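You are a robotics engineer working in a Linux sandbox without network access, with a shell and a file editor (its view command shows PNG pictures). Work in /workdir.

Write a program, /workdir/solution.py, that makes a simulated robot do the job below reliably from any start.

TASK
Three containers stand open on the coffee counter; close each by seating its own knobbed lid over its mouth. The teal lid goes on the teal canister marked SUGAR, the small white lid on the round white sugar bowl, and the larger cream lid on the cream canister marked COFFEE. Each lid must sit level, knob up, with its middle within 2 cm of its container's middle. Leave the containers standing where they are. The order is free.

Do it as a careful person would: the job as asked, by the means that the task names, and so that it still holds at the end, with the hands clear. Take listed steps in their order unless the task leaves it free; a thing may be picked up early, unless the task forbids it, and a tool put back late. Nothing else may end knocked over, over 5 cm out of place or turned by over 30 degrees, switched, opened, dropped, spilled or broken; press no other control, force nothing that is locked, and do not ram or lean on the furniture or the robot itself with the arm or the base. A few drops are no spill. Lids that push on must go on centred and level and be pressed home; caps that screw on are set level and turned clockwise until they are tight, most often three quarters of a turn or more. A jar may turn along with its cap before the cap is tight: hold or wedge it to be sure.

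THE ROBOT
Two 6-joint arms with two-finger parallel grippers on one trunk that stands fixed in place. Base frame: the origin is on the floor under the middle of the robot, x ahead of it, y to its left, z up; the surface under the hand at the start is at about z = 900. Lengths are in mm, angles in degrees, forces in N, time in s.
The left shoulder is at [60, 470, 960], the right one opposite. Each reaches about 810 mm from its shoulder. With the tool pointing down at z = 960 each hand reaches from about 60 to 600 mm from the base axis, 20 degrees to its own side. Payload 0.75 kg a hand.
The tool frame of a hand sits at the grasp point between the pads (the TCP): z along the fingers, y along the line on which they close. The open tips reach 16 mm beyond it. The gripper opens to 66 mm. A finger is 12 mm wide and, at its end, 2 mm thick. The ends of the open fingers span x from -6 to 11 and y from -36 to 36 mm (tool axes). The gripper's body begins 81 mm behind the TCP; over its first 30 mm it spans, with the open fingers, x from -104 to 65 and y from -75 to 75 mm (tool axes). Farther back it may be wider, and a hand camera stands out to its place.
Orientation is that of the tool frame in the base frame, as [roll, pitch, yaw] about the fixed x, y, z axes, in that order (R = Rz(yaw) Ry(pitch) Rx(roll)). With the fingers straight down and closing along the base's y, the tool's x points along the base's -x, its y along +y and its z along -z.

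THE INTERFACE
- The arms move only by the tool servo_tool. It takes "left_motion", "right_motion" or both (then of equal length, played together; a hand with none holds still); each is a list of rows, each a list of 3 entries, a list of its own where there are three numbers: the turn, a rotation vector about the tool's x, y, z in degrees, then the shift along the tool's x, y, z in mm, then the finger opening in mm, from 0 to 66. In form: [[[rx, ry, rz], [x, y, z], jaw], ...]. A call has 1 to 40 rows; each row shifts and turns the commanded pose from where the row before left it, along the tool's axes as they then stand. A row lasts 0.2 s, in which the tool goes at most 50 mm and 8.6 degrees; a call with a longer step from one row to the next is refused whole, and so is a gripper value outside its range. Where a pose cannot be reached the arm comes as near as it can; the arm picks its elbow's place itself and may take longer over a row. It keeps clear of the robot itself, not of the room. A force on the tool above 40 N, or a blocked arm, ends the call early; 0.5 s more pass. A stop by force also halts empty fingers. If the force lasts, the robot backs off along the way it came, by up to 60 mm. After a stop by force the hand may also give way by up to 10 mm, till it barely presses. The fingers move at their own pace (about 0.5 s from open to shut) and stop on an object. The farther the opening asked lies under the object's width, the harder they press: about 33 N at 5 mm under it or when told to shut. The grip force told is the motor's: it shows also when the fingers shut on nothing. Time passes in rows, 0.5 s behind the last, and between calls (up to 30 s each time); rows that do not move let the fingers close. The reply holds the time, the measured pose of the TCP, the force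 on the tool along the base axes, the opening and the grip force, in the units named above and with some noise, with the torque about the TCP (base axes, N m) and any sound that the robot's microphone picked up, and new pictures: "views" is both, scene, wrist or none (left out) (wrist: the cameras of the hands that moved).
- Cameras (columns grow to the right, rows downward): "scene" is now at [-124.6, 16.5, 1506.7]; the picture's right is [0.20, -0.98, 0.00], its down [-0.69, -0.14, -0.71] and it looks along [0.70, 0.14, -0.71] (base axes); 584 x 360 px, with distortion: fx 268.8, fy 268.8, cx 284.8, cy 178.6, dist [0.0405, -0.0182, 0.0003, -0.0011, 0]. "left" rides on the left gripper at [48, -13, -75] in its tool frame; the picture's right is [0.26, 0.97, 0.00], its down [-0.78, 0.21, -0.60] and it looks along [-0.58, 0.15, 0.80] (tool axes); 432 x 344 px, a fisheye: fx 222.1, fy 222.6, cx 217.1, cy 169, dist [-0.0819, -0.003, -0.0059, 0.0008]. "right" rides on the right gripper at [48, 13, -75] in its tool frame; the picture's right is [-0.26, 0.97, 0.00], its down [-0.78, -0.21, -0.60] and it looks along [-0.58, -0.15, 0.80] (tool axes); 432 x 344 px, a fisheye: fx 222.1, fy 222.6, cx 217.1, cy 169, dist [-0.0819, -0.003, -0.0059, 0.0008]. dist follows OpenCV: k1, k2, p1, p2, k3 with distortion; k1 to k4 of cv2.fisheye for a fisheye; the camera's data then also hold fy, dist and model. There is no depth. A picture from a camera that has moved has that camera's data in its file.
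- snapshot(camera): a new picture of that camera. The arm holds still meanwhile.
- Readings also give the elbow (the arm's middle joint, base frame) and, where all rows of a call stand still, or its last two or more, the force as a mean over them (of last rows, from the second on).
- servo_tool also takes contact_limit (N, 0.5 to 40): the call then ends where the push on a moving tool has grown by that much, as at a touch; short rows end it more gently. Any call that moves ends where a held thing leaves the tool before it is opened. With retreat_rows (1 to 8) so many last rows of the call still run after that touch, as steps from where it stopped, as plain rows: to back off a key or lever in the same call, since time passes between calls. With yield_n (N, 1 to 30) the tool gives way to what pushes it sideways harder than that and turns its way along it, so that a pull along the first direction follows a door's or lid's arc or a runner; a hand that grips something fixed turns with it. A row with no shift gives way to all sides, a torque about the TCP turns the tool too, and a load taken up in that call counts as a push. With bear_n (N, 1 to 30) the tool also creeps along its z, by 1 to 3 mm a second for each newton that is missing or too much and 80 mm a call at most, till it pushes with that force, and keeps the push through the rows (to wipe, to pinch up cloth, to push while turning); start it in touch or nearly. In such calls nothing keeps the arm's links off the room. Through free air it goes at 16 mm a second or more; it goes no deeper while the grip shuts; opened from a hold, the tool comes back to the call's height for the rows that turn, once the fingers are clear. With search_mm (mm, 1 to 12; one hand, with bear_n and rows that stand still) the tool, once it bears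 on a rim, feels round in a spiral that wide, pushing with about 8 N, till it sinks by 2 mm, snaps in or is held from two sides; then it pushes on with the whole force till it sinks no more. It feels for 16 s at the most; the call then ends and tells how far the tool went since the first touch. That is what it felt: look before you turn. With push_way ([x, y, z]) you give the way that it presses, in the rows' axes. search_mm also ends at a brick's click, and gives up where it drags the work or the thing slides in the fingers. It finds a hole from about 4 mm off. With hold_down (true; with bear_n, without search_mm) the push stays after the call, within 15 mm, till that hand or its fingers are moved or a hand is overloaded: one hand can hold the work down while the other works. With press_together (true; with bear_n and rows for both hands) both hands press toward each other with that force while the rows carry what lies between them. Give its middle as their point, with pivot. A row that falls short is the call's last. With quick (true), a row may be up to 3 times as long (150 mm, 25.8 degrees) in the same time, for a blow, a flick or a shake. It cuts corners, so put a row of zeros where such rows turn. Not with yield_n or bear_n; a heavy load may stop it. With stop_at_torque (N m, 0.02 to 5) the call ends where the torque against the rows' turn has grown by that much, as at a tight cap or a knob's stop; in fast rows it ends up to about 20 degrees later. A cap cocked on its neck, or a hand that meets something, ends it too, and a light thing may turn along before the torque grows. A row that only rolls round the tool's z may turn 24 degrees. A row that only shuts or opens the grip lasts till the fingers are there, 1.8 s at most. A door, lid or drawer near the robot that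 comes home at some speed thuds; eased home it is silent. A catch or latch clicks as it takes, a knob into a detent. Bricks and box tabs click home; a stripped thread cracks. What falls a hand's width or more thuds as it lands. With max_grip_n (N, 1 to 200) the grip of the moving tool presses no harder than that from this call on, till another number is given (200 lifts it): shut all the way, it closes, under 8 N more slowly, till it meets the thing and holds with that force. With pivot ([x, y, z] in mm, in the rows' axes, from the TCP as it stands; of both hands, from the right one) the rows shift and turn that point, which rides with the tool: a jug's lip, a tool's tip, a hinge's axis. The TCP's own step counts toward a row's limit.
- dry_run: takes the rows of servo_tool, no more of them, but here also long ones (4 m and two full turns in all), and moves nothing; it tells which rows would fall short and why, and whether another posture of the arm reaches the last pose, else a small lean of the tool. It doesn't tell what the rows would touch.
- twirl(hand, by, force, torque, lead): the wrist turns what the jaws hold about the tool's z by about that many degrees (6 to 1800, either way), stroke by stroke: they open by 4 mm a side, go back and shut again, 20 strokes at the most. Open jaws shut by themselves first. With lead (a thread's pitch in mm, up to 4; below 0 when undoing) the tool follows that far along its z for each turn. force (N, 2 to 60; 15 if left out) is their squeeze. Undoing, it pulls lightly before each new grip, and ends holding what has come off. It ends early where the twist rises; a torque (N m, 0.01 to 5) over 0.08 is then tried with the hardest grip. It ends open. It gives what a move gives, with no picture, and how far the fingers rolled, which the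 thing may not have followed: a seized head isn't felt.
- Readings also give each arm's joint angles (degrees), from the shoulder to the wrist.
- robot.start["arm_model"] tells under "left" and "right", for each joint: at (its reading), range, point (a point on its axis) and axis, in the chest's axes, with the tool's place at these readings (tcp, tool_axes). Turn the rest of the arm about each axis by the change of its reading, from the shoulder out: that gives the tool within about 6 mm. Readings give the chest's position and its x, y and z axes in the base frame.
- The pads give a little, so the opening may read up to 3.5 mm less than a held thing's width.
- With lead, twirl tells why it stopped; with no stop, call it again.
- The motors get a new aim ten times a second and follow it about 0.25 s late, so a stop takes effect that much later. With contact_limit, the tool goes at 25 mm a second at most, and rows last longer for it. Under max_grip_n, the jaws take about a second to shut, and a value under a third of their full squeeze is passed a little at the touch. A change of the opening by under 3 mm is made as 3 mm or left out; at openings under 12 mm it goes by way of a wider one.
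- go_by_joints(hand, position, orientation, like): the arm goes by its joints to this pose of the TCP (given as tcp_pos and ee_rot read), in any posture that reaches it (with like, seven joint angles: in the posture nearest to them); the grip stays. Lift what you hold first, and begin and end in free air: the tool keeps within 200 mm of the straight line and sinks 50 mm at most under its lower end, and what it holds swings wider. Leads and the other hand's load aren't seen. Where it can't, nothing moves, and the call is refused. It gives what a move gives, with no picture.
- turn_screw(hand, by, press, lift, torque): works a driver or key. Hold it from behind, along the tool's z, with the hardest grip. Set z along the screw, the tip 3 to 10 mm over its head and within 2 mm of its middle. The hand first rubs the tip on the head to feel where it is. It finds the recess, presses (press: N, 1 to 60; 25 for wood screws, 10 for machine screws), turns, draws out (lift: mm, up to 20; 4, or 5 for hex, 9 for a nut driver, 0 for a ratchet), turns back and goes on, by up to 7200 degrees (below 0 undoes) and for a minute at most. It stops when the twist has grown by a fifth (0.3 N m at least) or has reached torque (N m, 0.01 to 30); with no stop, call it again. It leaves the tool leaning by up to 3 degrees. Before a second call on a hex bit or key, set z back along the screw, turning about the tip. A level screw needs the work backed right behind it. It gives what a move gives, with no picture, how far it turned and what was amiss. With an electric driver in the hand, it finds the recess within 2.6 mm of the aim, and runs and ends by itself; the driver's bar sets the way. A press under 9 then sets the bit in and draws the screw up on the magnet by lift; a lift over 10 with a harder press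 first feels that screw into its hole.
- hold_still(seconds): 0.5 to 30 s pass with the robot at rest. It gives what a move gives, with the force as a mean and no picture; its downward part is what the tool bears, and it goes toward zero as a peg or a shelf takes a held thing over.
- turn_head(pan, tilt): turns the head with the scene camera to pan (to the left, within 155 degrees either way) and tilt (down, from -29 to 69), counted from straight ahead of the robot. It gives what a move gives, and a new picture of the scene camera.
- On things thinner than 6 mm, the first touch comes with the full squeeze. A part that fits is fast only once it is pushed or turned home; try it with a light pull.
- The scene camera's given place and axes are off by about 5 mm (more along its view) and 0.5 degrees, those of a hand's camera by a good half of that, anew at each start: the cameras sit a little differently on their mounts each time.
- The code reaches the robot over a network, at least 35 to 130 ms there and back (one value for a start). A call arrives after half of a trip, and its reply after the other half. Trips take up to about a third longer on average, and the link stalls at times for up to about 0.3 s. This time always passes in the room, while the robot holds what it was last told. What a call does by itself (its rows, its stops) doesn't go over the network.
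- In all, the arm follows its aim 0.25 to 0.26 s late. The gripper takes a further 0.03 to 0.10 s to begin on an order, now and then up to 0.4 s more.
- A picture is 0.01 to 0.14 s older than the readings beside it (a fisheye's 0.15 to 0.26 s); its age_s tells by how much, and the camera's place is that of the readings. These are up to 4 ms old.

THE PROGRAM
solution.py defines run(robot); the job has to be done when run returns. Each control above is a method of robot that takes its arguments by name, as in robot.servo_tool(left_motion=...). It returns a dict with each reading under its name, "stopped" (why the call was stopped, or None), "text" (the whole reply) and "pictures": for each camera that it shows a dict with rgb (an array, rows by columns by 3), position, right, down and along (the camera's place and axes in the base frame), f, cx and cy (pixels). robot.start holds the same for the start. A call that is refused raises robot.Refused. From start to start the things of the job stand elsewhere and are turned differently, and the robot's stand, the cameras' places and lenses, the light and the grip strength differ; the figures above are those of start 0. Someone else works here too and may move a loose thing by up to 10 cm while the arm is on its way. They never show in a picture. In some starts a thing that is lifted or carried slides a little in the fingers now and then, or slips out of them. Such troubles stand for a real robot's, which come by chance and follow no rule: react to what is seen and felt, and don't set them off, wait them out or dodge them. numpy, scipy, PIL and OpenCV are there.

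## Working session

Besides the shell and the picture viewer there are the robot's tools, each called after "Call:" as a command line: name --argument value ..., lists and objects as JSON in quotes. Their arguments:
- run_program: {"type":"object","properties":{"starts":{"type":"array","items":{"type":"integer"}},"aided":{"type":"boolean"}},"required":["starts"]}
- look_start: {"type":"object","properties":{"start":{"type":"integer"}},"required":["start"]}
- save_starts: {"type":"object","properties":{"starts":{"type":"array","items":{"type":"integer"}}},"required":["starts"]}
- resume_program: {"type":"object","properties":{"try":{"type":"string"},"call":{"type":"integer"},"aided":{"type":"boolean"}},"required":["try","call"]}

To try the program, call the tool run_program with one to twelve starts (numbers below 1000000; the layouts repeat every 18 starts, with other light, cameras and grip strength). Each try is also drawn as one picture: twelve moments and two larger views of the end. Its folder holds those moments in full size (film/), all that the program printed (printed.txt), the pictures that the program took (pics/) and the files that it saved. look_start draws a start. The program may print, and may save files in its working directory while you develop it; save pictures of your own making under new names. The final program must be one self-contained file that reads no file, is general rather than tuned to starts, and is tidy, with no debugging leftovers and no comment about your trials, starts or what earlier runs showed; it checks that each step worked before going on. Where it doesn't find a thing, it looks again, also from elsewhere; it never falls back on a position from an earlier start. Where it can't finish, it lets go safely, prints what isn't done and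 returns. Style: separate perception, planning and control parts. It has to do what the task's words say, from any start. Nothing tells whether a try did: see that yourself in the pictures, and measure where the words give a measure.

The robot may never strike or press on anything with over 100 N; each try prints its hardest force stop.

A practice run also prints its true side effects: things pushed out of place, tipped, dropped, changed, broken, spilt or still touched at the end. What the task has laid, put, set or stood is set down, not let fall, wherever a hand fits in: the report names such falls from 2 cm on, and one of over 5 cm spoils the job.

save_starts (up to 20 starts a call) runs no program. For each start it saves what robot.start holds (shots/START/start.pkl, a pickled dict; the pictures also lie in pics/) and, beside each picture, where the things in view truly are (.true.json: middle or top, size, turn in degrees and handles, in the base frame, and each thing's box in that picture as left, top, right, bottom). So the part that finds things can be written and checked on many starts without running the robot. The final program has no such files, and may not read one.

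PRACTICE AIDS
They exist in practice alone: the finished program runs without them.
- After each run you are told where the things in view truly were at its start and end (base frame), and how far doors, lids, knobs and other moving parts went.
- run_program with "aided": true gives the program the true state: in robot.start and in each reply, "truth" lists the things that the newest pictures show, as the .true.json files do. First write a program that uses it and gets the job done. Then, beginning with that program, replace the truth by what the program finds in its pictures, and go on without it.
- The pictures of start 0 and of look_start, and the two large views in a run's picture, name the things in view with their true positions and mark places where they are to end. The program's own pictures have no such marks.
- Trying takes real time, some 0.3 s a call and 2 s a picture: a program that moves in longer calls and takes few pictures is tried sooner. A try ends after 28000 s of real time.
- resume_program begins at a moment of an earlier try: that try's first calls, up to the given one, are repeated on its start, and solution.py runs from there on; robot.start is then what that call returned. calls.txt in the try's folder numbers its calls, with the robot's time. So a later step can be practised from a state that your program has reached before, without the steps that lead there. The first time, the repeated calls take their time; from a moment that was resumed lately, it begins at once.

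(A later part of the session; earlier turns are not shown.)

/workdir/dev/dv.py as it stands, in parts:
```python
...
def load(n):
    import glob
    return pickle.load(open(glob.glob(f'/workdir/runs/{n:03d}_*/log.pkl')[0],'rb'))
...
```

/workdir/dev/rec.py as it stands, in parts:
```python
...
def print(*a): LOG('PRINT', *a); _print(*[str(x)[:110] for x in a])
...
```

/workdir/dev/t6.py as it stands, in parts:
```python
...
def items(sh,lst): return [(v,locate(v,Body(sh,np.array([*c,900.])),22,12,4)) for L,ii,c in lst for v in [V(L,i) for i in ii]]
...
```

```bash
cd /workdir; cat dev/p3.py
```

```text
# ----------------------------------------------------------------------------------------------
# Planning
# ----------------------------------------------------------------------------------------------

STAND_OFF = 85.0                # how far back along the fingers an approach begins
TRAVEL_HEIGHT = COUNTER + 185   # the empty hand crosses the counter no lower than this
HOVER = 24.0                    # height of a carried lid above what it passes
SAG = 8.0                       # allowance for the hand lying lower than planned


def box_points(xs, ys, zs):
    return np.array(list(itertools.product(*(np.linspace(a, b, int(abs(b - a) / 15) + 2) for a, b in (xs, ys, zs)))))


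# Points on the open gripper, in the tool frame: fingers, camera, body and wrist.
GRIPPER = np.vstack([box_points((-6, 11), (-36, 36), (-10, 16)), box_points((-15, 20), (-72, 72), (-81, -28)),
                     box_points((33, 65), (-28, 28), (-90, -62)), box_points((-104, 65), (-40, 40), (-111, -81)),
                     box_points((-40, 40), (-95, 95), (-135, -81)), box_points((-40, 40), (-40, 40), (-230, -135))])


class Chain:
    """The kinematics of one arm."""

    def __init__(self, start, hand):
        model = start["arm_model"][hand]
        origin, frame = np.array(start["chest position"]), np.array(start["chest axes"])
        self.live = [i for i, (low, high) in enumerate(model["range"]) if high > low]
        self.home = np.radians(model["at"])[self.live]
        self.limits = np.radians(model["range"])[self.live]
        self.points = np.array(model["point"])[self.live] @ frame + origin
        self.axes = unit(np.array(model["axis"])[self.live] @ frame)
        self.tcp = np.array(model["tcp"]) @ frame + origin
        self.tool = Rotation.from_matrix((np.array(model["tool_axes"]) @ frame).T).as_matrix()
        self.shoulder = self.points[1]

    def bearing(self, point):
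        return np.degrees(np.arctan2(point[1] - self.shoulder[1], point[0] - self.shoulder[0]))

    def forward(self, joints):
        """The tool's pose and the Jacobian of pose_error."""
        rotation, shift, points, axes = np.eye(3), np.zeros(3), [], []
        for point, axis, spin in zip(self.points, self.axes, turn(self.axes * (joints - self.home)[:, None])):
            points.append(rotation @ point + shift)
            axes.append(rotation @ axis)
            rotation = rotation @ spin
            shift = points[-1] - rotation @ point
        tcp, axes = rotation @ self.tcp + shift, np.array(axes)
        return (tcp, rotation @ self.tool), np.c_[np.cross(axes, tcp - points), 200 * axes].T

    def inverse(self, pose, joints):
        """Joint angles for the pose, continued from the given ones, or None."""
        for _ in range(16):
            reached, jacobian = self.forward(joints)
            error = pose_error(pose, reached)
            if np.linalg.norm(error) < 0.02:
                return joints
            step = joint_step(jacobian, error)
            joints = joints + step * min(1, 0.5 / np.abs(step).max())
        return None

    def strain(self, joints):
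        """0 for an easy posture, rising near a stretched elbow or a straight wrist; inf if unusable."""
        if joints is None or np.any(joints < self.limits[:, 0] + 0.06) or np.any(joints > self.limits[:, 1] - 0.06):
            return np.inf
        elbow, wrist = np.degrees(joints[[2, 4]])
        if elbow < 28 or wrist < 12:
            return np.inf
        return max(0, 58 - elbow) / 10 + max(0, 24 - wrist) / 8

    def path_strain(self, poses, joints):
        worst = 0.0
        for pose in poses:
            joints = self.inverse(pose, joints)
            worst = max(worst, self.strain(joints))
            if worst == np.inf:
                break
        return worst

    def slack(self, pose):
        """Between these bounds a joint's command can lie off its angle without friction letting it move."""
        load = level_distance(backed(pose, 130)[0], self.shoulder) / 600
        return np.radians([[-0.06, -2.7 * load, -0.65, 0, -0.15, 0], [0.06, 0.2 - 0.6 * load, -0.1, 0, -0.1, 0]])

    def commands(self, poses, aim, joints):
        """Commands, going on from the aim, that lead the soft joints along the poses."""
        joints = self.reach(poses[0], joints)
        first = lead = self.reach(aim, joints) - joints
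        path, leads = [joints], []
        for pose in poses[1:]:
            path.append(self.reach(pose, path[-1]))
            way, (low, high) = path[-1] - path[-2], self.slack(pose)
            moving = np.abs(way) > 0.08 * np.abs(way[:3]).max()
            lead = np.where(moving, np.where(way > 0, high, low), np.clip(lead, low, high))
            leads.append(lead)
        run_up = np.linspace(first, leads[0], 2 + int(np.abs(leads[0] - first).max() / 0.02))[1:]
        padded = np.array([leads[0], *leads, lead, lead])
        leads = np.vstack([run_up, (padded[:-2] + padded[1:-1] + padded[2:]) / 3])
        path = path[:1] * len(run_up) + path[1:] + path[-1:]
        return [self.forward(joints + lead)[0] for joints, lead in zip(path, leads)]

    def fine_commands(self, start, end, aim, joints, trend):
        """Commands for a small, slow move. Joints that go on as they last went (trend) need no more lead."""
        joints = self.reach(start, joints)
        jacobian, error = self.forward(joints)[1], pose_error(end, start)
        way, lead = joint_step(jacobian, error), self.reach(aim, joints) - joints
        if -0.01 < way[1] < 0:    # rather than turn the sticky shoulder back a little, let the wrist make up for it
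            weights = np.repeat([1, 0.15], 3)
            way = joint_step(weights[:, None] * jacobian * [1, 0, 1, 1, 1, 1], weights * error)
        low, high = self.slack(end)
        starting = (np.abs(way) * np.linalg.norm(jacobian, axis=0) > 0.8) & (np.sign(way) * trend < 0.0025)
        lead = np.where(starting, np.where(way > 0, np.maximum(lead, high), np.minimum(lead, low)), lead)
        first, last = self.forward(joints + lead)[0], self.forward(joints + lead + way)[0]
        return between(aim, first, 12.0) + between(first, last, 2.5) + [last]

    def reach(self, pose, joints):
        joints = self.inverse(pose, joints)
        if joints is None:
            raise Trouble("the way leads out of reach")
        return joints

    def facing(self, point):
        """An ordinary posture with the arm turned to the point."""
        waist = self.home[0] + self.axes[0][2] * np.radians(self.bearing(point) - self.bearing(self.points[4]))
        return np.array([waist, 0.2, 1.3, 0.0, 1.0, 0.0])


def pose_error(wanted, actual):
    return np.r_[wanted[0] - actual[0], 200 * rotvec_of(wanted[1] @ actual[1].T)]


def joint_step(jacobian, error):
    return np.linalg.solve(jacobian.T @ jacobian + 4 * np.eye(6), jacobian.T @ error)


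def tool_axes(heading, tilt):
    """Fingers that point down, tilted toward the heading, and close level."""
    return Rotation.from_euler("yz", [180 - tilt, heading], degrees=True).as_matrix()


def lifted(pose, by):
    return pose[0] + by * UP, pose[1]


def backed(pose, by):
    return pose[0] - by * pose[1][:, 2], pose[1]


def no_lower(pose, height):
    return lifted(pose, max(0.0, height - pose[0][2]))


def holding(pair, lid, axes):
    """The pose of a hand with these axes that holds the lid by its knob."""
    return lid.at(pair.knob) - axes @ pair.grip, axes


def lid_on_rim(pair, container):
    return Body(pair.lid.shape, container.top, container.axis)


def placing(held, goal, axes):
    """The pose, with about these axes, that puts the held lid (given in the tool frame) at the goal."""
    level = swing(axes @ held.axis, goal.axis) @ axes
    return goal.foot - level @ held.foot, level


def part_way(start, end, share):
    return start[0] + share * (end[0] - start[0]), turn(share * rotvec_of(end[1] @ start[1].T)) @ start[1]


def between(start, end, step):
    """Poses from start to end, at most step mm and 6.5 degrees apart, easing in and out."""
    twist = np.degrees(np.linalg.norm(rotvec_of(end[1] @ start[1].T)))
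    count = int(1.5 * max(np.linalg.norm(end[0] - start[0]) / step, twist / 6.5)) + 1
    shares = np.arange(1, count + 1) / count
    return [part_way(start, end, share) for share in shares ** 2 * (3 - 2 * shares)]


def through(poses, step):
    return [pose for start, end in zip(poses, poses[1:]) for pose in between(start, end, step)]


def clearance(pose, bodies):
    """The least distance between the gripper and the bodies."""
    points = GRIPPER @ pose[1].T + pose[0] - SAG * UP
    least = np.inf
    for body in bodies:
        for part in body.shape.parts:
            top = body.at(part[-1][1])
            aside = level_distance(points, top) - max(r for r, _ in part)
            least = min(least, np.maximum(aside, points[:, 2] - top[2]).min())
    return least


def best_axes(chain, pair, lid, tilt, rises, bodies):
    """The cost and axes of the best heading for holding the lid there, and that much higher or lower."""
    best = (np.inf, None)
    for swerve in (0, 15, -15, 30, -30, 45, -45, 65, -65):
        cost = (swerve / 35) ** 2
        if cost >= best[0]:
            break
        pose = holding(pair, lid, swing(UP, lid.axis) @ tool_axes(chain.bearing(lid.foot) + swerve, tilt))
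        poses = [backed(pose, STAND_OFF), backed(pose, STAND_OFF / 2)] + [lifted(pose, rise) for rise in rises]
        room = min(clearance(p, bodies) for p in poses)
        if room > 3:
            cost += max(0, 25 - room) / 6
            cost += chain.path_strain([no_lower(poses[0], TRAVEL_HEIGHT)] + poses, chain.facing(lid.foot))
            if cost < best[0]:
                best = (cost, pose[1])
    return best


@dataclass
class Transfer:
    """Which hand moves a lid, and how it is turned at both ends."""
    hand: str
    pick: np.ndarray
    place: np.ndarray
    cost: float


def beside(lid, bodies):
    """The bodies other than one that the lid lies on."""
    return [body for body in bodies if level_distance(body.foot, lid.foot) > body.shape.radius]


def plan_transfer(chains, pair, lid, goal, bodies):
    """The easiest way to take the lid to the goal and sink it in there."""
    best = Transfer("", None, None, np.inf)
    for tilt, hand in itertools.product((30, 36, 24, 42, 18, 48, 54, 10, 60, 66), HANDS):
        cost = ((tilt - 30) / 16) ** 2
        if cost < best.cost:
            place_cost, place = best_axes(chains[hand], pair, goal, tilt, (HOVER, -pair.sink), beside(goal, bodies))
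            if cost + place_cost < best.cost:
                rises = (0, goal.foot[2] + HOVER - lid.foot[2])
                pick_cost, pick = best_axes(chains[hand], pair, lid, tilt, rises, beside(lid, bodies))
                if cost + place_cost + pick_cost < best.cost:
                    best = Transfer(hand, pick, place, cost + place_cost + pick_cost)
    if not best.hand:
        raise Trouble(f"no hand can take the {pair.lid.name} to its place")
    return best


def plan_travel(start, end):
    """Waypoints that take the empty hand up and back, across and down to the end."""
    low = TRAVEL_HEIGHT - start[0][2]
    clear = [lifted(start, 15), no_lower(backed(start, min(low, 60)), TRAVEL_HEIGHT)] if low > 25 else []
    return clear + [no_lower(end, TRAVEL_HEIGHT), end]


def passing_cost(poses, held, bodies):
    """How much the held lid (given in the tool frame) hangs over the bodies; inf if it would graze one."""
    feet = np.array([position + axes @ held.foot for position, axes in poses])
    cost = 0.0
    for body, part in ((body, part) for body in bodies for part in body.shape.parts):
        over = max(r for r, _ in part) + held.shape.radius + 15 - level_distance(feet, body.foot)
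        if np.any(feet[over > 0, 2] < body.at(part[-1][1])[2] + HOVER - 8):
            return np.inf
        cost += max(0.0, over.max())
    return cost


def plan_carry(chain, joints, start, end, held, bodies):
    """Waypoints that take the held lid up, round or over the bodies, and to the end."""
    start = (start[0], swing(start[1] @ held.axis, end[1] @ held.axis) @ start[1])
    floor = max(start[0][2], end[0][2])
    across = unit(np.cross(UP, end[0] - start[0]))
    routes = []
    for detour, rise, short in itertools.product((0, 40, -40, 90, -90, 150, -150), range(0, 151, 15), (0, 0.25)):
        middle = part_way(start, end, 0.5)
        corners = [(middle[0] + detour * across, middle[1])] if detour else []
        route = [no_lower(pose, floor + rise) for pose in (start, *corners, part_way(start, end, 1 - short))] + [end]
        poses = through(route, 25.0)
        routes.append((abs(detour) / 4 + rise + 20 * short + passing_cost(poses, held, bodies), route, poses))
    room = min(8, clearance(start, bodies) - 2, clearance(end, bodies) - 2)
    for cost, route, poses in sorted(routes, key=lambda entry: entry[0]):
        if cost < np.inf and min(clearance(pose, bodies) for pose in poses) > room:
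            if chain.path_strain(route[:1] + poses, joints) < np.inf:
                return route
    raise Trouble("there is no free way to carry the lid")


def plan_rest(chain, pair, tilt, spots, bodies):
    """The first of the spots where the hand can set the lid down, and the hand's axes there."""
    for spot in spots:
        lid = Body(pair.lid.shape, spot)
        if all(level_distance(spot, body.foot) > lid.shape.radius + body.shape.radius + 12 for body in bodies):
            cost, axes = best_axes(chain, pair, lid, tilt, (0, 110), bodies)
            if cost < 4:
                return lid, axes
    raise Trouble("there is no free spot for the lid")
```

```bash
cd /workdir; cat dev/p4.py
```

```text
# ----------------------------------------------------------------------------------------------
# Control
# ----------------------------------------------------------------------------------------------

OPEN = 66.0
TOUCH = 17.0        # force reading, friction included, at which a lid surely rests on something
PRESS = 33.0        # force reading up to which a lid is pressed home
LIGHT_PUSH = 8.0    # a command this many mm too low presses with a few newtons
SEATED = 4.0        # largest measured gap under a lid that is all the way down
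STRAY = 140.0       # how far a thing may get from its place by being pushed or dropped
TRIES = 10          # per container; the later half only after the others have had their turn


class Arm:
    """Moves one arm in the base frame.

    It keeps track of its command (aim), of how its joints last turned (trend), and of whether the
    lid that it works on has snapped on and not popped off since (pressed_home).
    """

    def __init__(self, robot, hand):
        self.robot, self.hand = robot, hand
        self.chain = Chain(robot.start, hand)
        self.take_reading(robot.start)
        self.aim, self.aim_known, self.jaw = self.pose, False, OPEN
        self.trend, self.pressed_home = np.zeros(6), False
        camera = View(robot.start["pictures"][hand])
        self.mount = (camera.axes @ (self.pose[0] - camera.eye), camera.axes @ self.pose[1])
        self.mount_error = finger_shift(camera, self.pose, self.gap)
        self.parked = (np.array([290.0, self.chain.shoulder[1], COUNTER + 230]), tool_axes(0, 20))

    def take_reading(self, reply):
        def read(name):
            return np.array(reply[f"{self.hand}_{name}"], float)
        self.pose = (read("tcp_pos"), Rotation.from_euler("xyz", read("ee_rot"), degrees=True).as_matrix())
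        self.all_joints = read("joint angles")
        self.joints = np.radians(self.all_joints)[self.chain.live]
        self.force, self.gap = read("force"), float(read("finger_gap"))

    def look(self):
        """A picture from the hand's camera; its place also gives a fresh reading of the pose."""
        view = View(self.robot.snapshot(camera=self.hand)["pictures"][self.hand])
        self.pose = (view.eye + view.axes.T @ self.mount[0], view.axes.T @ self.mount[1])
        view.eye -= self.pose[1] @ self.mount_error
        view.mask_fingers(self.pose, self.gap)
        return view

    def command(self, control, aim, **arguments):
        """Makes one call that should leave the command at the aim."""
        try:
            reply = control(**arguments)
        except self.robot.Refused as refusal:
            raise Trouble(f"a move was refused: {refusal}") from None
        before = self.joints
        self.take_reading(reply)
        self.trend = self.joints - before
        for sound in re.findall("snap|pop", str(reply.get("heard"))):
            self.pressed_home = sound == "snap"
        if reply["stopped"] or "out of reach" in reply["text"]:
            self.aim, self.aim_known = self.pose, False
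            raise Trouble(reply["stopped"] or f"the {self.hand} hand fell short")
        self.aim = aim

    def play(self, poses):
        """Commands the poses, one row each."""
        for first in range(0, len(poses), 40):
            chunk = poses[first:first + 40]
            rows = [[np.degrees(rotvec_of(a[1].T @ b[1])).tolist(), (a[1].T @ (b[0] - a[0])).tolist(), self.jaw]
                    for a, b in zip([self.aim] + chunk, chunk)]
            self.command(self.robot.servo_tool, chunk[-1], **{self.hand + "_motion": rows})

    def move(self, *waypoints, step=35.0):
        aims = self.chain.commands([self.pose] + through([self.pose, *waypoints], step), self.aim, self.joints)
        self.play(aims + aims[-1:])

    def travel(self, pose):
        """Takes the empty hand up, across and down to the pose."""
        self.move(*plan_travel(self.pose, pose))

    def park(self):
        """Takes the empty hand out of the way. A move to an absolute pose makes the command known."""
        position, angles = self.parked[0], Rotation.from_matrix(self.parked[1]).as_euler("xyz", degrees=True)
        for retreat in (0, 25, 25, 50, 50):
            with suppress(Trouble):
                if retreat:
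                    inward = unit((self.chain.shoulder - self.aim[0]) * [1, 1, 0])
                    self.play(between(self.aim, (self.aim[0] + retreat * (UP + 0.7 * inward), self.aim[1]), 15.0))
                if np.linalg.norm(self.pose[0] - position) > 25:
                    self.travel(self.parked)
                if not self.aim_known:
                    self.command(self.robot.go_by_joints, self.parked, hand=self.hand, position=position.tolist(),
                                 orientation=angles.tolist(), like=self.all_joints.tolist())
                    self.aim_known = True
                return
        raise Trouble(f"the {self.hand} hand does not get clear")

    def nudge(self, pose):
        self.play(self.chain.fine_commands(self.pose, pose, self.aim, self.joints, self.trend))

    def settle(self, pose, level=0.7, height=1.5):
        """Comes down to within that many mm of the pose, in shrinking steps so that no joint has to turn back."""
        for _ in range(7):
            error = pose_error(pose, self.pose)
            above = -error[2]
            centred = np.hypot(*error[:2]) < level and np.linalg.norm(error[3:]) < 7
            if above < (height if centred else -height / 2):
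                return
            self.nudge(lifted(pose, min(above - 0.8, 0.35 * above)))

    def lower(self, pose):
        """Goes down the upright through the pose, to its height, a snap, or till the hand is borne up."""
        heights, self.pressed_home = [self.pose[0][2]], False
        while heights[-1] > pose[0][2] and not self.pressed_home:
            self.nudge(lifted(pose, heights[-1] - 3 - pose[0][2]))
            heights.append(self.pose[0][2])
            if self.force[2] > TOUCH or (len(heights) > 3 and heights[-4] - heights[-1] < 1.5):
                return

    def press(self):
        """Presses straight down, harder and harder: a little beyond a snap, or else as hard as any fit needs."""
        start = self.pose
        for _ in range(24):
            if self.force[2] > (TOUCH if self.pressed_home else PRESS):
                self.pressed_home = True
                return
            if self.pose[0][2] < start[0][2] - 12:
                return
            self.nudge(lifted(start, self.pose[0][2] - 3.5 - start[0][2]))

    def ease(self):
        """Takes the push off, except for a light one on a snapped lid, which the least pull may pop off."""
        offset = self.chain.forward(self.joints)[1] @ ([0.1, 0.9] @ self.chain.slack(self.pose))
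        neutral = (self.pose[0] + offset[:3], turn(offset[3:] / 200) @ self.pose[1])
        kept = LIGHT_PUSH / max(LIGHT_PUSH, neutral[0][2] - self.aim[0][2]) if self.pressed_home else 0.0
        self.play(between(self.aim, part_way(neutral, self.aim, kept), 8.0))

    def set_jaw(self, opening):
        self.jaw = opening
        self.play([self.aim] * 2)

    def in_tool(self, body):
        return body.moved(-self.pose[0], self.pose[1].T, self.pose[0])

    def from_tool(self, body):
        return body.moved(self.pose[0], self.pose[1])


@dataclass
class Mouth:
    """Where a lid meets its container's rim, by the readings of one hand with these axes, and how it was left."""
    hand: str
    axes: np.ndarray
    rim: Body
    covered: bool = False
    pressed_home: bool = False


class Worker:
    """An arm that works by its own camera.

    It learns how its readings differ from the head camera's map (offset) and how the true hand is
    tilted against them (skew, in the tool frame). Held is the lid in its fingers, in the tool frame.
    """

    def __init__(self, arm):
        self.arm = arm
        self.offset, self.skew = np.zeros(3), np.eye(3)
        self.held = None

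    @property
    def loaded(self):
        return self.held is not None and self.arm.gap > 6

    def sight(self, kind, expected, window, lean=4.0):
        """Finds a thing near where it is expected. Gives it in the base frame and in the tool frame."""
        arm = self.arm
        view = arm.look()
        seen = locate(view, kind, arm.from_tool(arm.in_tool(expected).moved(0, self.skew.T)), window, lean)
        if seen is None:
            raise Trouble(f"the {kind.name} is not where it was")
        seen = arm.in_tool(seen)
        if lean < 7 and angle_between(expected.axis, UP) < 0.1:
            self.skew = swing(seen.axis, arm.pose[1].T @ UP)
        return arm.from_tool(seen.moved(0, self.skew)), seen

    def scout(self, kind, guess, pose):
        """Looks for a thing, which may lie askew, from well behind the pose. Gives it as on the map."""
        self.arm.travel(backed((pose[0] + self.offset, pose[1]), 1.4 * STAND_OFF))
        body, _ = self.sight(kind, guess.moved(self.offset), 55, lean=7 if kind.shape.lip else 21)
        if body.support < 0.6:
            raise Trouble(f"the {kind.name} is not made out")
        upright = kind.shape.lip or angle_between(body.axis, UP) < 7 and body.foot[2] < COUNTER + 30
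        return replace(body.moved(-self.offset), axis=UP if upright else body.axis)

    def survey(self, pair, container, axes):
        """Measures the container's mouth from the pose that will put the lid on it."""
        arm = self.arm
        body = container.moved(self.offset)
        arm.travel(backed(holding(pair, lid_on_rim(pair, body), axes), STAND_OFF))
        body, _ = self.sight(pair.container, body, 40)
        arm.move(lifted(holding(pair, lid_on_rim(pair, body), axes), 20), step=15)
        body, _ = self.sight(pair.container, body, 12)
        arm.settle(holding(pair, lid_on_rim(pair, body), axes), level=2, height=4)
        body, seen = self.sight(pair.container, body, 8)
        self.offset = body.top - container.top
        return Mouth(arm.hand, axes, lid_on_rim(pair, arm.from_tool(seen)))

    def pick(self, pair, lid, axes):
        """Closes the fingers on the lid's knob."""
        arm = self.arm
        body = lid.moved(self.offset)
        arm.travel(backed(holding(pair, body, axes), STAND_OFF))
        body, seen = self.sight(pair.lid, body, 40)
        for _ in range(3):
            arm.move(lifted(holding(pair, body, axes), 24), step=15)
            body, seen = self.sight(pair.lid, body, 12)
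            for above, level, height in ((6, 2.0, 3.0), (0, 0.9, 0.8)):
                miss = seen.at(pair.knob) - pair.grip
                arm.settle(lifted((arm.pose[0] + arm.pose[1] @ self.skew @ miss, axes), above), level, height)
                body, seen = self.sight(pair.lid, body, 8)
            if np.linalg.norm(seen.at(pair.knob) - pair.grip) < 3:
                break
        else:
            raise Trouble("the fingers do not get round the knob")
        self.held = seen.moved(-seen.at(pair.knob) * [0, 1, 0])
        arm.set_jaw(0.0)
        self.check_hold(pair)

    def check_hold(self, pair):
        """Measures anew how the lid lies in the fingers. Gives the picture."""
        arm = self.arm
        if not self.loaded:
            raise Trouble(f"the {pair.lid.name} is not in the fingers")
        view = arm.look()
        for window, lean, enough in ((8, 7, 0.7), (16, 21, SURE)):
            fits = map(arm.in_tool, fits_near(view, arm.from_tool(self.held), window, lean))
            seen = best_of([fit for fit in fits if abs(fit.at(pair.knob)[1]) < 3])
            if seen and seen.support >= enough:
                self.held = seen
                return view
        raise Trouble(f"the {pair.lid.name} is not seen in the fingers")

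    def bring(self, pair, goal, axes, bodies):
        """Carries the held lid to just above the goal."""
        arm = self.arm
        route = plan_carry(arm.chain, arm.joints, lifted(arm.pose, HOVER),
                           lifted(placing(self.held, goal, axes), HOVER), self.held,
                           [body.moved(self.offset) for body in bodies])
        for leg in ([lifted(arm.pose, 15), route[0]], route[1:]):
            arm.move(*leg, step=25)
            self.check_hold(pair)

    def is_sunk(self, pair, mouth):
        """Whether the held lid is down at its seat, or so nearly that pressing will do the rest."""
        gap = gap_under(pair, self.arm.from_tool(self.held), mouth.rim)
        return -SEATED < gap < SEATED + 3 * pair.snaps

    def seat(self, pair, mouth):
        """Lowers the hovering lid to its seat.

        A lid that catches on the rim tips over it: toward where it belongs if it goes inside the
        rim, and away from there if it goes outside. The next attempt is shifted accordingly.
        """
        arm, bias = self.arm, np.zeros(3)
        for _ in range(6):
            for above, level in ((8, 1.5), (3, 0.7)):
                view = self.check_hold(pair)
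                mouth.rim = rim_under(view, pair, mouth.rim, arm.from_tool(self.held))
                pose = placing(self.held, mouth.rim.moved(bias), mouth.axes)
                arm.settle(lifted(pose, above), level, height=2.5)
            arm.lower(lifted(pose, -pair.sink - 8))
            self.check_hold(pair)
            if self.is_sunk(pair, mouth):
                return
            lid = arm.from_tool(self.held)
            if gap_under(pair, lid, mouth.rim) < 0:
                raise Trouble(f"the {pair.container.name} is not under the lid")
            bias = 0.8 * bias + (-2.0 if pair.snaps else 1.2) * unit((lid.axis - mouth.rim.axis) * [1, 1, 0])
            arm.move(lifted(arm.pose, HOVER), step=8)
        raise Trouble(f"the {pair.lid.name} does not sink in")

    def put_down(self, pair, spots, bodies):
        """Sets the held lid on the counter at the first spot that will do, or else on what lies under it."""
        arm = self.arm
        with suppress(Trouble):
            tilt = angle_between(-self.held.axis, UP)
            lid, axes = plan_rest(arm.chain, pair, tilt, spots, bodies)
            self.bring(pair, lid.moved(self.offset, axes @ self.skew.T @ axes.T, lid.foot), axes, bodies)
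        if self.loaded:
            arm.lower(lifted(arm.pose, COUNTER - 25 - arm.from_tool(self.held).foot[2]))

    def let_go(self):
        """Eases the push on the lid, opens a little and rises clear before it opens fully."""
        arm = self.arm
        with suppress(Trouble):
            arm.ease()
        self.held = None
        try:
            arm.set_jaw(min(OPEN, arm.gap + 10))
            arm.move(lifted(arm.pose, 25), step=12)
        finally:
            arm.jaw = OPEN

    def inspect(self, pair, mouth):
        """Checks from close by that the lid sits level, centred and all the way down."""
        self.arm.move(lifted(holding(pair, mouth.rim, mouth.axes), 25), step=12)
        lid = locate(self.arm.look(), pair.lid, mouth.rim.moved(-pair.sink * mouth.rim.axis), 16, 7)
        if not lid or abs(gap_under(pair, lid, mouth.rim)) > SEATED or level_distance(lid.foot, mouth.rim.foot) > 16:
            raise Trouble(f"the {pair.lid.name} does not sit right")
        if pair.snaps and not mouth.pressed_home:
            raise Trouble(f"the {pair.lid.name} has not snapped home")


class Job:
    """Keeps the head camera's map of the counter and closes the containers one by one."""

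    def __init__(self, robot):
        self.robot = robot
        self.workers = {hand: Worker(Arm(robot, hand)) for hand in HANDS}
        self.chains = {hand: worker.arm.chain for hand, worker in self.workers.items()}
        self.things, self.mouths, self.closed = {}, {}, set()

    def use(self, hand):
        """Parks all hands but this one and gives its worker."""
        for worker in self.workers.values():
            if worker.arm.hand != hand:
                worker.arm.park()
        return self.workers.get(hand)

    def glance(self, pan=0, tilt=46):
        """A picture from the head with the hands masked."""
        view = View(self.robot.turn_head(pan=pan, tilt=tilt)["pictures"]["scene"])
        for worker in self.workers.values():
            view.mask_hull(GRIPPER @ worker.arm.pose[1].T + worker.arm.pose[0] - worker.offset)
        return view

    def containers(self):
        return [self.things[pair.container.name] for pair in PAIRS if pair.container.name in self.things]

    def is_plausible(self, name, place):
        """Whether the thing can have got there. This keeps the hands out of the clutter behind the containers."""
        if name in self.things and self.things[name].shape.tall:
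            return level_distance(place, self.things[name].foot) < STRAY
        feet = np.array([body.foot for body in self.containers()])
        return not len(feet) or place[0] < np.median(feet[:, 0]) + 20 or level_distance(feet, place).min() < STRAY

    def look_round(self):
        """Brings the map up to date. A container that is not made out stays on it as an obstacle."""
        self.use(None)
        kinds = [pair.container for pair in PAIRS] + [pair.closed for pair in self.mouths]
        view = self.glance()
        found = find_standing(view, kinds + [pair.lid for pair in PAIRS if pair not in self.closed])
        found.update(find_standing(view, [MILK_JUG], found.values()))
        self.things = {name: replace(body, support=0.0)
                       for name, body in {**found, **self.things}.items() if body.shape.tall}
        found = {name: body for name, body in found.items() if self.is_plausible(name, body.foot)}
        self.things.update(found)
        self.closed -= {pair for pair in PAIRS if pair.container.name in found and found[pair.container.name].shape.lip}

    def obstacles(self, kind):
        """All that is on the map except the thing of this kind."""
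        return [replace(body, shape=JUG_WITH_HANDLE) if body.shape == JUG else body
                for name, body in self.things.items() if name != kind.name]

    def hiding_places(self, pair, kind):
        """Where a thing may be: where it was left, where the head sees or half sees it, on or behind other things."""
        places = [self.things[kind.name].foot] if kind.name in self.things else []
        own = self.things.get(pair.container.name) if kind == pair.lid else None
        if own and not (own.shape.lip and own.support):    # it is not seen to be open
            places.insert(0 if pair in self.mouths and self.mouths[pair].covered else 1, own.at(pair.seat))
        yield from places
        self.use(None)
        others = [body for name, body in self.things.items() if name != kind.name]
        for view in (self.glance(14, 40), self.glance(-14, 52)):
            places = [body.foot for body in half_seen(view, kind, others)]
            yield from [place for place in places if self.is_plausible(kind.name, place)][:2]
        yield from (body.foot + 105 * unit((body.foot - view.eye) * [1, 1, 0]) for body in self.containers())
        if kind == pair.lid:
            yield from (body.top for body in sorted(self.containers(), key=lambda body: body is own) if body.shape.lip)

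    def find(self, pair, kind, trust):
        """A thing's place on the map. Without trust in the head camera, a hand goes to look."""
        mapped = self.things.get(kind.name)
        if trust and mapped:
            return mapped
        for place in self.hiding_places(pair, kind):
            with suppress(Trouble):
                guess = Body(kind.shape, place)
                lid = guess if kind == pair.lid else lid_on_rim(pair, guess)
                plan = plan_transfer(self.chains, pair, lid, lid, self.obstacles(kind))
                body = self.use(plan.hand).scout(kind, guess, holding(pair, lid, plan.pick))
                if not mapped or np.linalg.norm(body.foot - mapped.foot) > 35 or body.axis[2] < 1:
                    self.things[kind.name] = replace(body, support=0.0)
                return self.things[kind.name]
        raise Trouble(f"the {kind.name} is not found")

    def prepare(self, pair, lid, trust):
        """The measured mouth and the axes with which to take the lid, which may lie on that mouth already."""
        mouth = self.mouths.get(pair)
        if mouth and lid.foot[2] > COUNTER + 30 and level_distance(lid.foot, mouth.rim.foot) < 65:
            return mouth, swing(UP, lid.axis) @ mouth.axes
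        container = self.find(pair, pair.container, trust)
        if not beside(lid, [container]):
            raise Trouble("the mouth is covered and cannot be measured")
        plan = plan_transfer(self.chains, pair, lid, lid_on_rim(pair, container), self.obstacles(pair.lid))
        self.mouths[pair] = self.use(plan.hand).survey(pair, container, plan.place)
        return self.mouths[pair], plan.pick

    def carry_over(self, pair, worker, mouth):
        """Takes the held lid into the mouth, provided that the container still stands there."""
        worker.bring(pair, mouth.rim, mouth.axes, self.obstacles(pair.lid))
        container, lid = self.things[pair.container.name], worker.arm.from_tool(worker.held).moved(-worker.offset)
        others = [lid, *beside(container, self.things.values())]
        if has_moved(self.glance(), replace(container, shape=pair.container.shape), others):
            raise Trouble(f"the {pair.container.name} has been moved")
        worker.seat(pair, mouth)

    def set_aside(self, pair, worker, origin):
        """Puts the held lid down as near as may be to where it came from."""
        view, bodies = self.glance(), self.obstacles(pair.lid)
        bodies += find_standing(view, [other.container for other in PAIRS if other not in self.closed]).values()
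        spots = sorted(bare_spots(view, pair.lid.shape.radius + 12), key=lambda spot: level_distance(spot, origin))
        worker.put_down(pair, [origin] * bool(origin[2] < COUNTER + 15) + spots, bodies)

    def close(self, pair, trust):
        """One attempt at a container. Whatever goes wrong, a lid in the fingers is set down before they open."""
        lid = self.find(pair, pair.lid, trust)
        mouth, axes = self.prepare(pair, lid, trust)
        worker = self.use(mouth.hand)
        worker.arm.pressed_home = mouth.pressed_home
        try:
            worker.pick(pair, lid, axes)
            del self.things[pair.lid.name]
            if not worker.is_sunk(pair, mouth):
                self.carry_over(pair, worker, mouth)
            if pair.snaps:
                worker.arm.press()
        except Trouble:
            if worker.loaded and not worker.is_sunk(pair, mouth):
                with suppress(Trouble):
                    self.set_aside(pair, worker, lid.foot)
            raise
        finally:
            mouth.covered = worker.loaded and worker.is_sunk(pair, mouth)
            if worker.held:
                worker.let_go()
            mouth.pressed_home = worker.arm.pressed_home
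        worker.inspect(pair, mouth)
        self.closed.add(pair)
        self.things[pair.container.name].shape = pair.closed.shape

    def run(self):
        """Works till a last look round, with both hands parked, leaves nothing to do or to try."""
        tries = dict.fromkeys(PAIRS, 0)
        while True:
            self.look_round()
            waiting = [pair for pair in PAIRS if pair not in self.closed and tries[pair] < TRIES]
            if not waiting:
                return
            pair = min(waiting, key=lambda pair: tries[pair] >= TRIES / 2)
            tries[pair] += 1
            try:
                self.close(pair, trust=tries[pair] == 1)
            except Trouble as trouble:
                print(f"{pair.container.name}: {trouble}")


def run(robot):
    job = Job(robot)
    try:
        job.run()
    except Trouble as trouble:
        print(trouble)
    for pair in PAIRS:
        if pair not in job.closed:
            print(f"Not done: the {pair.container.name} is not closed with the {pair.lid.name}.")
```

```bash
cd /workdir; cat dev/rec.py; for f in v.sh s.sh mo.py pz.py ed.py; do echo "## $f"; cat dev/$f; done; ls runs | tail -12
```

```text
# ---- development recorder
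import pickle as _pk, time as _time, traceback as _tb
np.set_printoptions(precision=1, suppress=True, linewidth=200)
_log, _lines, _fits, _state = [], [], [], {'t': 0}
def LOG(*a): _lines.append(f"{len(_log)-1:3} " + ' '.join(f'{x:.2f}' if isinstance(x, float) else str(x) for x in a))
class _Rec:
    def __init__(s, r): s._r = r; s.start = r.start; s.Refused = r.Refused; _log.append(('start', r.start))
    def __getattr__(s, n):
        def f(**k):
            r = getattr(s._r, n)(**k); _log.append((n, r)); _state['t'] = r.get('t', _state['t'])
            if r.get('stopped'): LOG('STOP', r['stopped'])
            for l in r['text'].split('\n'):
                if any(w in l for w in ('sound', 'heard', 'thud', 'click', 'out of reach', 'slid')): LOG('TEXT', l)
            return r
        return f
def _wrap(name, after):
    g = globals()[name]
    def f(*a, **k):
        t = _time.process_time(); r = g(*a, **k); after(r, _time.process_time() - t, *a, **k); return r
    globals()[name] = f
def _true(kind, near):
    T = [t for t in _log[-1][1].get('truth', []) if ('lid' in t['name']) == ('lid' in kind.name) and 'tilt' in t]
    if not T: return ''
    t = min(T, key=lambda t: np.linalg.norm(np.array(t['centre']) - near)); return f"true {t['centre']} {t['tilt']}"
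def _loc(r, dt, view, kind, guess, *a, **k):
    _fits.append((len(_log) - 1, kind.name, guess.foot, guess.axis, None if r is None else (r.foot, r.axis, r.support), a))
    LOG('  locate', kind.name, *(['NONE', guess.foot] if r is None else [r.foot, 'd', r.foot - guess.foot, 'ax', np.degrees(r.axis[:2]), float(r.support)]), f'{dt:.1f}s', _true(kind, guess.foot))
_wrap('locate', _loc)
_wrap('find_standing', lambda r, dt, *a, **k: LOG('found', '; '.join(f'{k[:7]}{"*" * (b.shape.tall and not b.shape.lip)} {b.foot[:2].round()} {b.support:.2f}' for k, b in r.items())))
_wrap('plan_transfer', lambda r, dt, ch, pair, lid, goal, *a: LOG('plan', pair.lid.name, r and (r.hand, round(angle_between(-r.place[:, 2], UP)), round(float(r.cost), 1), [round(float(np.degrees(np.arctan2(-R[0, 1], R[1, 1])) - ch[r.hand].bearing(b.foot))) for R, b in ((r.pick, lid), (r.place, goal))]), f'{dt:.1f}s', 't', _state['t']))
_aims = []
_cmd = Arm.command
def _command(s, *a, **k):
    try: _cmd(s, *a, **k)
    finally: _aims.append((len(_log) - 1, s.hand, s.aim))
Arm.command = _command
_nud = Arm.nudge
def _nudge(s, p):
    _nud(s, p); LOG('   ' + _tb.extract_stack()[-2].name, s.pose[0] - p[0], s.aim[0] - s.pose[0], s.force.round(), float(s.pose[0][2]))
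Arm.nudge = _nudge
_chk = Worker.check_hold
def _check(s, pair):
    h = s.held
    try: return _chk(s, pair)
    finally:
        g, r = s.arm.from_tool(h), (None if s.held is h else s.arm.from_tool(s.held))
        if _log[-1][0] == 'snapshot': _loc(r, 0, None, pair.lid, g, 'held')
        _lines[-1] += f' | knob {s.held.at(pair.knob)} gap {s.arm.gap}'
Worker.check_hold = _check
_wrap('finger_shift', lambda r, *a: LOG('mount', r))
_wrap('has_moved', lambda r, dt, v, b, o: LOG('moved', r, len(v.trace(b, o)[0]), fit_standing(v, b, o).foot - b.foot, float(fit_standing(v, b, o).support)))
_wrap('gap_under', lambda r, dt, p, lid, rim: LOG('   gap', _tb.extract_stack()[-3].name, float(r), angle_between(lid.axis, rim.axis), lid.foot - rim.at(-p.sink)))
_wrap('rim_under', lambda r, dt, v, p, rim, lid: r is rim or LOG('   rim', r.foot - rim.foot))
_wrap('plan_rest', lambda r, *a: LOG('rest', r[0].foot))
_run, _print = run, print
def print(*a): LOG('PRINT', *a); _print(*[str(x)[:110] for x in a])
def run(robot):
    try: _run(_Rec(robot))
    except Exception: LOG(_tb.format_exc()); raise
    finally:
        _pk.dump(_log, open('log.pkl', 'wb')); _pk.dump(_fits, open('fits.pkl', 'wb')); _pk.dump(_aims, open('aims.pkl', 'wb')); open('dev.txt', 'w').write('\n'.join(_lines) + '\n')
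## v.sh
cd /workdir/runs; sed 's/ [0-9]\.[0-9]s//; s/  */ /g; s/\[ /[/g; s/locate //; s/array//' $1/dev.txt
## s.sh
cd /workdir/dev; for d in /workdir/runs/$1*; do d=$(basename $d); echo "== $d"; sh v.sh $d | grep -E "plan|gap (is_sunk [0-9-]\.|is_sunk -?[0-9]\.|is_sunk 1[0-9]\.|inspect)|PRINT|STOP|NONE|rest|Error|thud|reach|pop|snap" | sed 's/gap is_sunk/sunk/; s/gap inspect/insp/' | cut -c1-110 | tr '\n' '|' | sed 's/| *[0-9]* plan/\n  plan/g'; echo; done
## mo.py
import sys,glob,cv2,numpy as np
d=sys.argv[1]; T=[]
for n in sys.argv[2:]:
    f=glob.glob(f'/workdir/runs/{d}/pics/{int(n):03d}_*.png')[0]; im=cv2.imread(f)
    if 'scene' in f: im=im[100:240,200:375]
    im=cv2.resize(im,(325,260),interpolation=cv2.INTER_CUBIC); im=(255*(im/255.)**0.75).astype(np.uint8)
    cv2.putText(im,f.split('/')[-1][:-4],(3,14),0,.5,(0,255,255),1); T.append(im)
while len(T)%4: T.append(0*T[0])
cv2.imwrite('/workdir/dev/mo.png',np.vstack([np.hstack(T[i:i+4]) for i in range(0,len(T),4)]))
## pz.py
import sys,glob,json,numpy as np,pickle
from scipy.spatial.transform import Rotation
import main as M
np.set_printoptions(precision=1,suppress=True,linewidth=200)
d,ref=sys.argv[1:3]; st=pickle.load(open(f'../runs/{ref}/log.pkl','rb'))[0][1]
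class R: start=st
A={h:M.Arm(R,h) for h in M.HANDS}
for f in sorted(glob.glob(f'../runs/{d}/pics/*.json')):
    n,h=f.split('/')[-1][:-5].split('_')
    if h in A and int(sys.argv[3])<=int(n)<=int(sys.argv[4]):
        j=json.load(open(f)); ax=np.array([j['right'],j['down'],j['along']]); a=A[h]
        print(n,h,np.array(j['position'])+ax.T@a.mount[0],Rotation.from_matrix(ax.T@a.mount[1]).as_euler('xyz',degrees=True))
## ed.py
def sub(fn,a,b):
    s=open(fn).read(); assert s.count(a)==1,(fn,a,s.count(a)); open(fn,'w').write(s.replace(a,b))
def cut(fn,a,z,b):
    s=open(fn).read(); assert s.count(a)==1,(fn,a,s.count(a)); i=s.index(a); j=s.index(z,i+1) if z else len(s); open(fn,'w').write(s[:i]+b+s[j:])
026_start2028
026_start2029
026_start2030
026_start2031
026_start2032
026_start2033
027_start2032
027_start2033
028_start2032
029_start2033
030_start2033
031_start2033
```

```bash
cd /workdir; cat runs/026_start2032/printed.txt; ls runs/026_start2032; sed -n 55,150p runs/026_start2032/calls.txt | cut -c1-170
```

```text
sugar bowl: the white lid is not where it was
sugar bowl: stopped in row 7 (left hand): the held thing left the tool; the commanded pose is now the measured one
sugar bowl: stopped in row 9 (left hand): the held thing left the tool; the commanded pose is now the measured one
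COFFEE canister: the COFFEE canister has been moved
COFFEE canister: the fingers do not get round the knob
COFFEE canister: the right hand fell short
COFFEE canister: the cream lid does not sit right
COFFEE canister: the cream lid does not sit right
COFFEE canister: the cream lid does not sit right
COFFEE canister: the cream lid does not sit right
COFFEE canister: the cream lid does not sit right
COFFEE canister: the cream lid does not sit right
COFFEE canister: the cream lid does not sit right
Not done: the COFFEE canister is not closed with the cream lid.
calls.txt
film
film.png
pics
printed.txt
solution.py
55 131.4 s snapshot
56 134.3 s servo_tool
57 134.4 s snapshot
58 137.1 s servo_tool
59 137.1 s snapshot
60 142.8 s servo_tool
61 142.9 s snapshot
62 145.7 s servo_tool
63 145.8 s snapshot
64 148.4 s servo_tool
65 150.0 s servo_tool
66 150.1 s snapshot
67 151.9 s servo_tool
68 153.3 s servo_tool
69 154.4 s servo_tool
70 154.5 s snapshot
71 156.6 s servo_tool
72 156.6 s snapshot
73 159.3 s servo_tool
74 160.6 s servo_tool
75 160.7 s snapshot
76 162.6 s servo_tool
77 163.7 s servo_tool
78 164.8 s servo_tool
79 164.9 s snapshot
80 166.4 s servo_tool
81 166.6 s snapshot
82 169.8 s servo_tool
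83 170.8 s servo_tool
84 171.9 s servo_tool
85 174.1 s servo_tool
86 179.7 s servo_tool
87 180.5 s go_by_joints
88 181.6 s turn_head
89 190.5 s servo_tool
90 190.5 s snapshot
91 198.4 s servo_tool
92 203.3 s servo_tool
93 203.4 s snapshot
94 206.4 s servo_tool
95 206.5 s snapshot
96 209.4 s servo_tool
97 209.4 s snapshot
98 212.3 s servo_tool
99 212.4 s snapshot
100 217.3 s servo_tool
101 217.3 s snapshot
102 220.4 s servo_tool
103 220.5 s snapshot
104 222.9 s servo_tool
105 224.5 s servo_tool
106 224.6 s snapshot
107 226.4 s servo_tool
108 227.8 s servo_tool
109 227.8 s snapshot
110 229.3 s servo_tool
111 229.4 s snapshot
112 232.4 s servo_tool
113 232.5 s snapshot
114 236.2 s servo_tool
115 236.2 s snapshot
116 237.5 s turn_head
117 237.6 s snapshot
118 240.1 s servo_tool
119 241.4 s servo_tool
120 241.5 s snapshot
121 243.4 s servo_tool
122 244.7 s servo_tool
123 246.1 s servo_tool
124 247.5 s servo_tool
125 248.9 s servo_tool
126 250.2 s servo_tool
127 251.6 s servo_tool
128 252.9 s servo_tool
129 252.9 s snapshot
130 254.5 s servo_tool
131 255.6 s servo_tool
132 257.8 s servo_tool
133 259.3 s servo_tool
134 259.4 s snapshot
135 266.0 s servo_tool
136 267.0 s turn_head
137 274.5 s servo_tool
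138 274.6 s snapshot
139 277.5 s servo_tool
140 277.5 s snapshot
141 277.7 s snapshot
142 282.0 s servo_tool
143 282.0 s snapshot
144 285.0 s servo_tool
145 285.0 s snapshot
146 286.7 s servo_tool
147 286.8 s snapshot
148 288.5 s servo_tool
149 289.8 s servo_tool
150 291.0 s servo_tool
```

```bash
cd /workdir/dev; python3 pz.py 026_start2032 027_start2032 0 280
```

```text
000 left [ 314.2  165.1 1117.4] [179.4  -0.5 180. ]
000 right [ 282.2  -68.9 1117.2] [-179.3   -0.3  180. ]
010 left [ 509.2   93.3 1066.8] [179.9  42.  140. ]
012 left [ 553.4   49.7 1020.9] [-180.    41.9  140.1]
016 left [ 552.    53.8 1005.8] [-179.9   42.   139.6]
019 left [ 267.9   52.7 1004. ] [-179.6   42.   167.5]
021 left [325.8  39.8 959.6] [-179.6   41.7  167.5]
027 right [ 325.8    8.2 1037.2] [ 179.9   36.  -152.9]
031 left [ 492.4  105.9 1091.8] [179.9  41.7 140. ]
034 left [ 508.5   91.9 1068.6] [179.9  42.2 139.8]
037 left [ 551.7   51.  1020. ] [179.8  41.9 139.9]
039 left [ 550.8   53.9 1004.2] [-179.7   40.4  140.1]
042 left [ 330.    27.  1003.3] [-179.8   41.8 -167.3]
044 left [387.   38.5 960.2] [-179.6   41.7 -167. ]
048 left [386.4  40.8 948.3] [ 180.    42.1 -167.2]
051 left [384.8  40.9 939.5] [ 179.9   41.8 -167.3]
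054 left [385.2  40.5 938.5] [ 179.8   41.9 -167.6]
066 right [ 326.7    8.4 1029.9] [ 179.4   35.5 -153.4]
070 left [ 490.9  106.1 1091.7] [-179.8   41.5  140.2]
073 left [ 508.3   91.3 1066.5] [179.9  41.5 140. ]
075 left [ 554.1   51.9 1017.8] [180.   41.4 140.1]
077 left [ 552.2   53.2 1008.2] [-179.9   42.   140.1]
080 left [ 329.    26.7 1003.5] [-179.7   41.6 -167.1]
082 left [390.   35.5 961.7] [-179.8   41.8 -167.2]
085 left [387.4  41.2 948.6] [ 179.2   42.  -167.5]
090 left [386.   41.1 933.8] [ 179.3   41.6 -167.7]
092 left [386.2  40.9 960.1] [-179.8   41.8 -167. ]
096 left [387.6  40.2 947.8] [ 179.9   42.2 -167.6]
100 left [386.9  40.3 937.9] [ 179.9   41.9 -167.2]
102 left [387.4  40.5 937.5] [ 179.7   42.1 -167.6]
113 right [ 326.     2.5 1029. ] [ 178.7   34.8 -153.8]
117 left [ 491.4  106.5 1092.6] [-179.9   41.7  140.2]
119 left [ 508.8   90.3 1068.6] [179.9  41.7 139.9]
122 left [ 552.5   50.7 1020.5] [-179.9   41.5  140.1]
124 left [ 552.2   52.1 1008.8] [-179.9   41.8  140.1]
126 left [ 329.4   39.8 1004.3] [-179.9   41.5  172.5]
128 left [386.1  30.5 962.2] [-180.    41.4  172.3]
132 left [387.7  32.1 948.4] [179.9  42.  172.1]
135 left [387.1  33.9 940.1] [-179.8   42.   172.4]
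137 left [387.4  32.9 939.8] [-179.9   42.3  172. ]
140 left [ 388.4   32.2 1025.3] [178.8  44.7 170.8]
142 left [ 549.7   54.1 1026.9] [178.2  44.1 138.6]
144 left [ 549.7   54.1 1026.9] [178.2  44.1 138.6]
147 left [ 552.5   51.8 1014.8] [177.2  43.1 137.7]
157 left [552.6  51.9 998.7] [177.1  44.  138. ]
162 left [ 551.    52.  1029.1] [-179.9   41.8  140.1]
167 right [ 454.   -98.3 1092.6] [ 178.5   34.9 -137.6]
169 right [ 486.9  -59.9 1040.5] [ 178.3   34.6 -137.4]
170 right [ 486.9  -59.9 1040.5] [ 178.3   34.6 -137.4]
173 right [ 330.6 -184.2 1006.8] [ 178.8   35.  -134.7]
175 right [ 368.  -146.2  957.7] [ 178.4   35.  -134.6]
177 right [ 366.3 -148.8  951.3] [ 179.9   34.8 -134. ]
182 right [ 369.  -148.8  942.9] [ 179.9   35.8 -134.2]
184 right [ 365.6 -147.6  958.2] [ 178.6   34.9 -134.3]
187 right [ 366.7 -146.7  946. ] [ 179.4   35.1 -134.2]
188 right [ 366.7 -146.6  945.9] [ 179.4   35.1 -134.2]
190 right [ 367.6 -145.4  947.5] [ 179.7   35.6 -134.2]
192 right [ 369.2 -142.7 1044.8] [ 178.1   34.5 -134.5]
194 right [ 486.8  -56.4 1045. ] [ 177.4   34.8 -137.6]
198 right [ 486.3  -55.1 1049.8] [ 176.3   38.7 -138.3]
200 right [ 361.8 -148.3  961.3] [ 176.9   39.5 -120.4]
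212 right [ 319.1 -181.5 1040.7] [ 178.8   29.3 -133.2]
214 right [ 462.7 -109.8 1110.8] [ 178.6   40.9 -139.3]
216 right [ 487.5  -89.3 1091.5] [ 178.8   35.2 -139. ]
219 right [ 523.5  -55.8 1041.8] [ 178.6   35.  -139.2]
221 right [ 520.9  -58.  1019.3] [-179.9   33.9 -138.4]
223 right [ 325.2 -175.7 1005.8] [ 178.3   35.4 -133.6]
225 right [ 363.9 -136.8  958.6] [ 178.6   35.  -133.2]
228 right [ 363.  -136.8  943.5] [-179.9   35.3 -132.3]
229 right [ 363.  -136.8  943.5] [-179.9   35.3 -132.3]
231 right [ 362.6 -134.1  959.1] [ 178.7   34.8 -133.1]
233 right [ 364.1 -134.5  956.5] [ 179.7   36.7 -132.6]
236 right [ 361.4 -132.7  943.7] [-179.8   35.3 -132.5]
238 right [ 360.5 -133.   957.9] [ 178.7   35.  -133. ]
240 right [ 361.3 -133.1  955.5] [ 179.3   36.5 -133.2]
242 right [ 361.2 -132.   942.8] [-179.8   35.5 -132.2]
246 right [ 319.5 -174.1 1043.4] [ 178.8   29.4 -132. ]
248 right [ 462.5 -105.  1112.5] [ 178.4   40.9 -139.3]
250 right [ 486.   -87.9 1091.2] [ 178.6   35.4 -139.1]
252 right [ 523.8  -54.7 1041.4] [ 178.4   35.  -139.1]
255 right [ 521.   -56.7 1018.6] [-179.9   34.  -138.7]
257 right [ 323.  -167.1 1009.2] [ 178.3   35.5 -132.5]
259 right [ 359.2 -128.2  959.3] [ 178.3   35.3 -132.3]
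261 right [ 357.4 -131.4  951.9] [ 179.8   35.3 -131.4]
263 right [ 357.8 -130.4  942.8] [-179.6   34.7 -131.2]
265 right [ 357.1 -126.6  958.1] [ 178.6   35.  -131.7]
267 right [ 359.4 -127.1  945.4] [ 179.6   35.6 -132.1]
268 right [ 359.4 -127.1  945.4] [ 179.6   35.6 -132.1]
270 right [ 359.6 -126.3  947. ] [ 179.9   35.8 -131.8]
273 right [ 359.9 -125.3 1048.2] [ 178.1   33.7 -132.3]
275 right [ 523.4  -53.3 1044.3] [ 178.    34.2 -139.2]
277 right [ 523.4  -53.3 1044.3] [ 178.    34.2 -139.2]
278 right [ 523.4  -53.3 1044.3] [ 178.    34.2 -139.2]
```

```bash
cd /workdir/dev; cat > tx.py <<'EOF'
import glob,pickle,re,collections
C=collections.Counter(); ex={}
for f in sorted(glob.glob('../runs/*/log.pkl')):
    try: L=pickle.load(open(f,'rb'))
    except Exception as e: print(f,e); continue
    for i,e in enumerate(L):
        r=e[-1] if isinstance(e,tuple) else e
        if not isinstance(r,dict) or 'text' not in r: continue
        for l in r['text'].split('\n'):
            k=re.sub(r'-?\d+\.?\d*','#',l)[:150]; k=re.sub('left|right','H',k)
            C[k]+=1; ex.setdefault(k,(f.split('/')[2],i))
for k,v in sorted(C.items(),key=lambda x:-x[1]):
    if not re.match(r'H_|t:|chest|head pan',k): print(v,ex[k],k)
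EOF
python3 tx.py | cut -c1-210 | head -60
```

```text
7305 ('002_start0', 1) H joints allow a turn about the tool's z of: [#, #]
2651 ('002_start0', 4) taken
414 ('003_start0', 46) stops so far: #, the hardest at # N
111 ('006_start4', 78) heard: snap
25 ('010_start14', 87) heard: pop
17 ('007_start8', 87) stopped in row # (H hand): the held thing H the tool; the commanded pose is now the measured one
9 ('003_start0', 34) H hand out of reach, approached as far as the arm can: row # (row #: the arm can't take that pose from this posture; short by # mm and # degrees)
7 ('003_start0', 3) H hand out of reach, approached as far as the arm can: row # (row #: the arm is stretched; short by # mm and # degrees)
3 ('003_start0', 46) stopped in row # (H hand): the force on the tool passed its limit at # N (the readings are from after the stop); the commanded pose is now the meas
```

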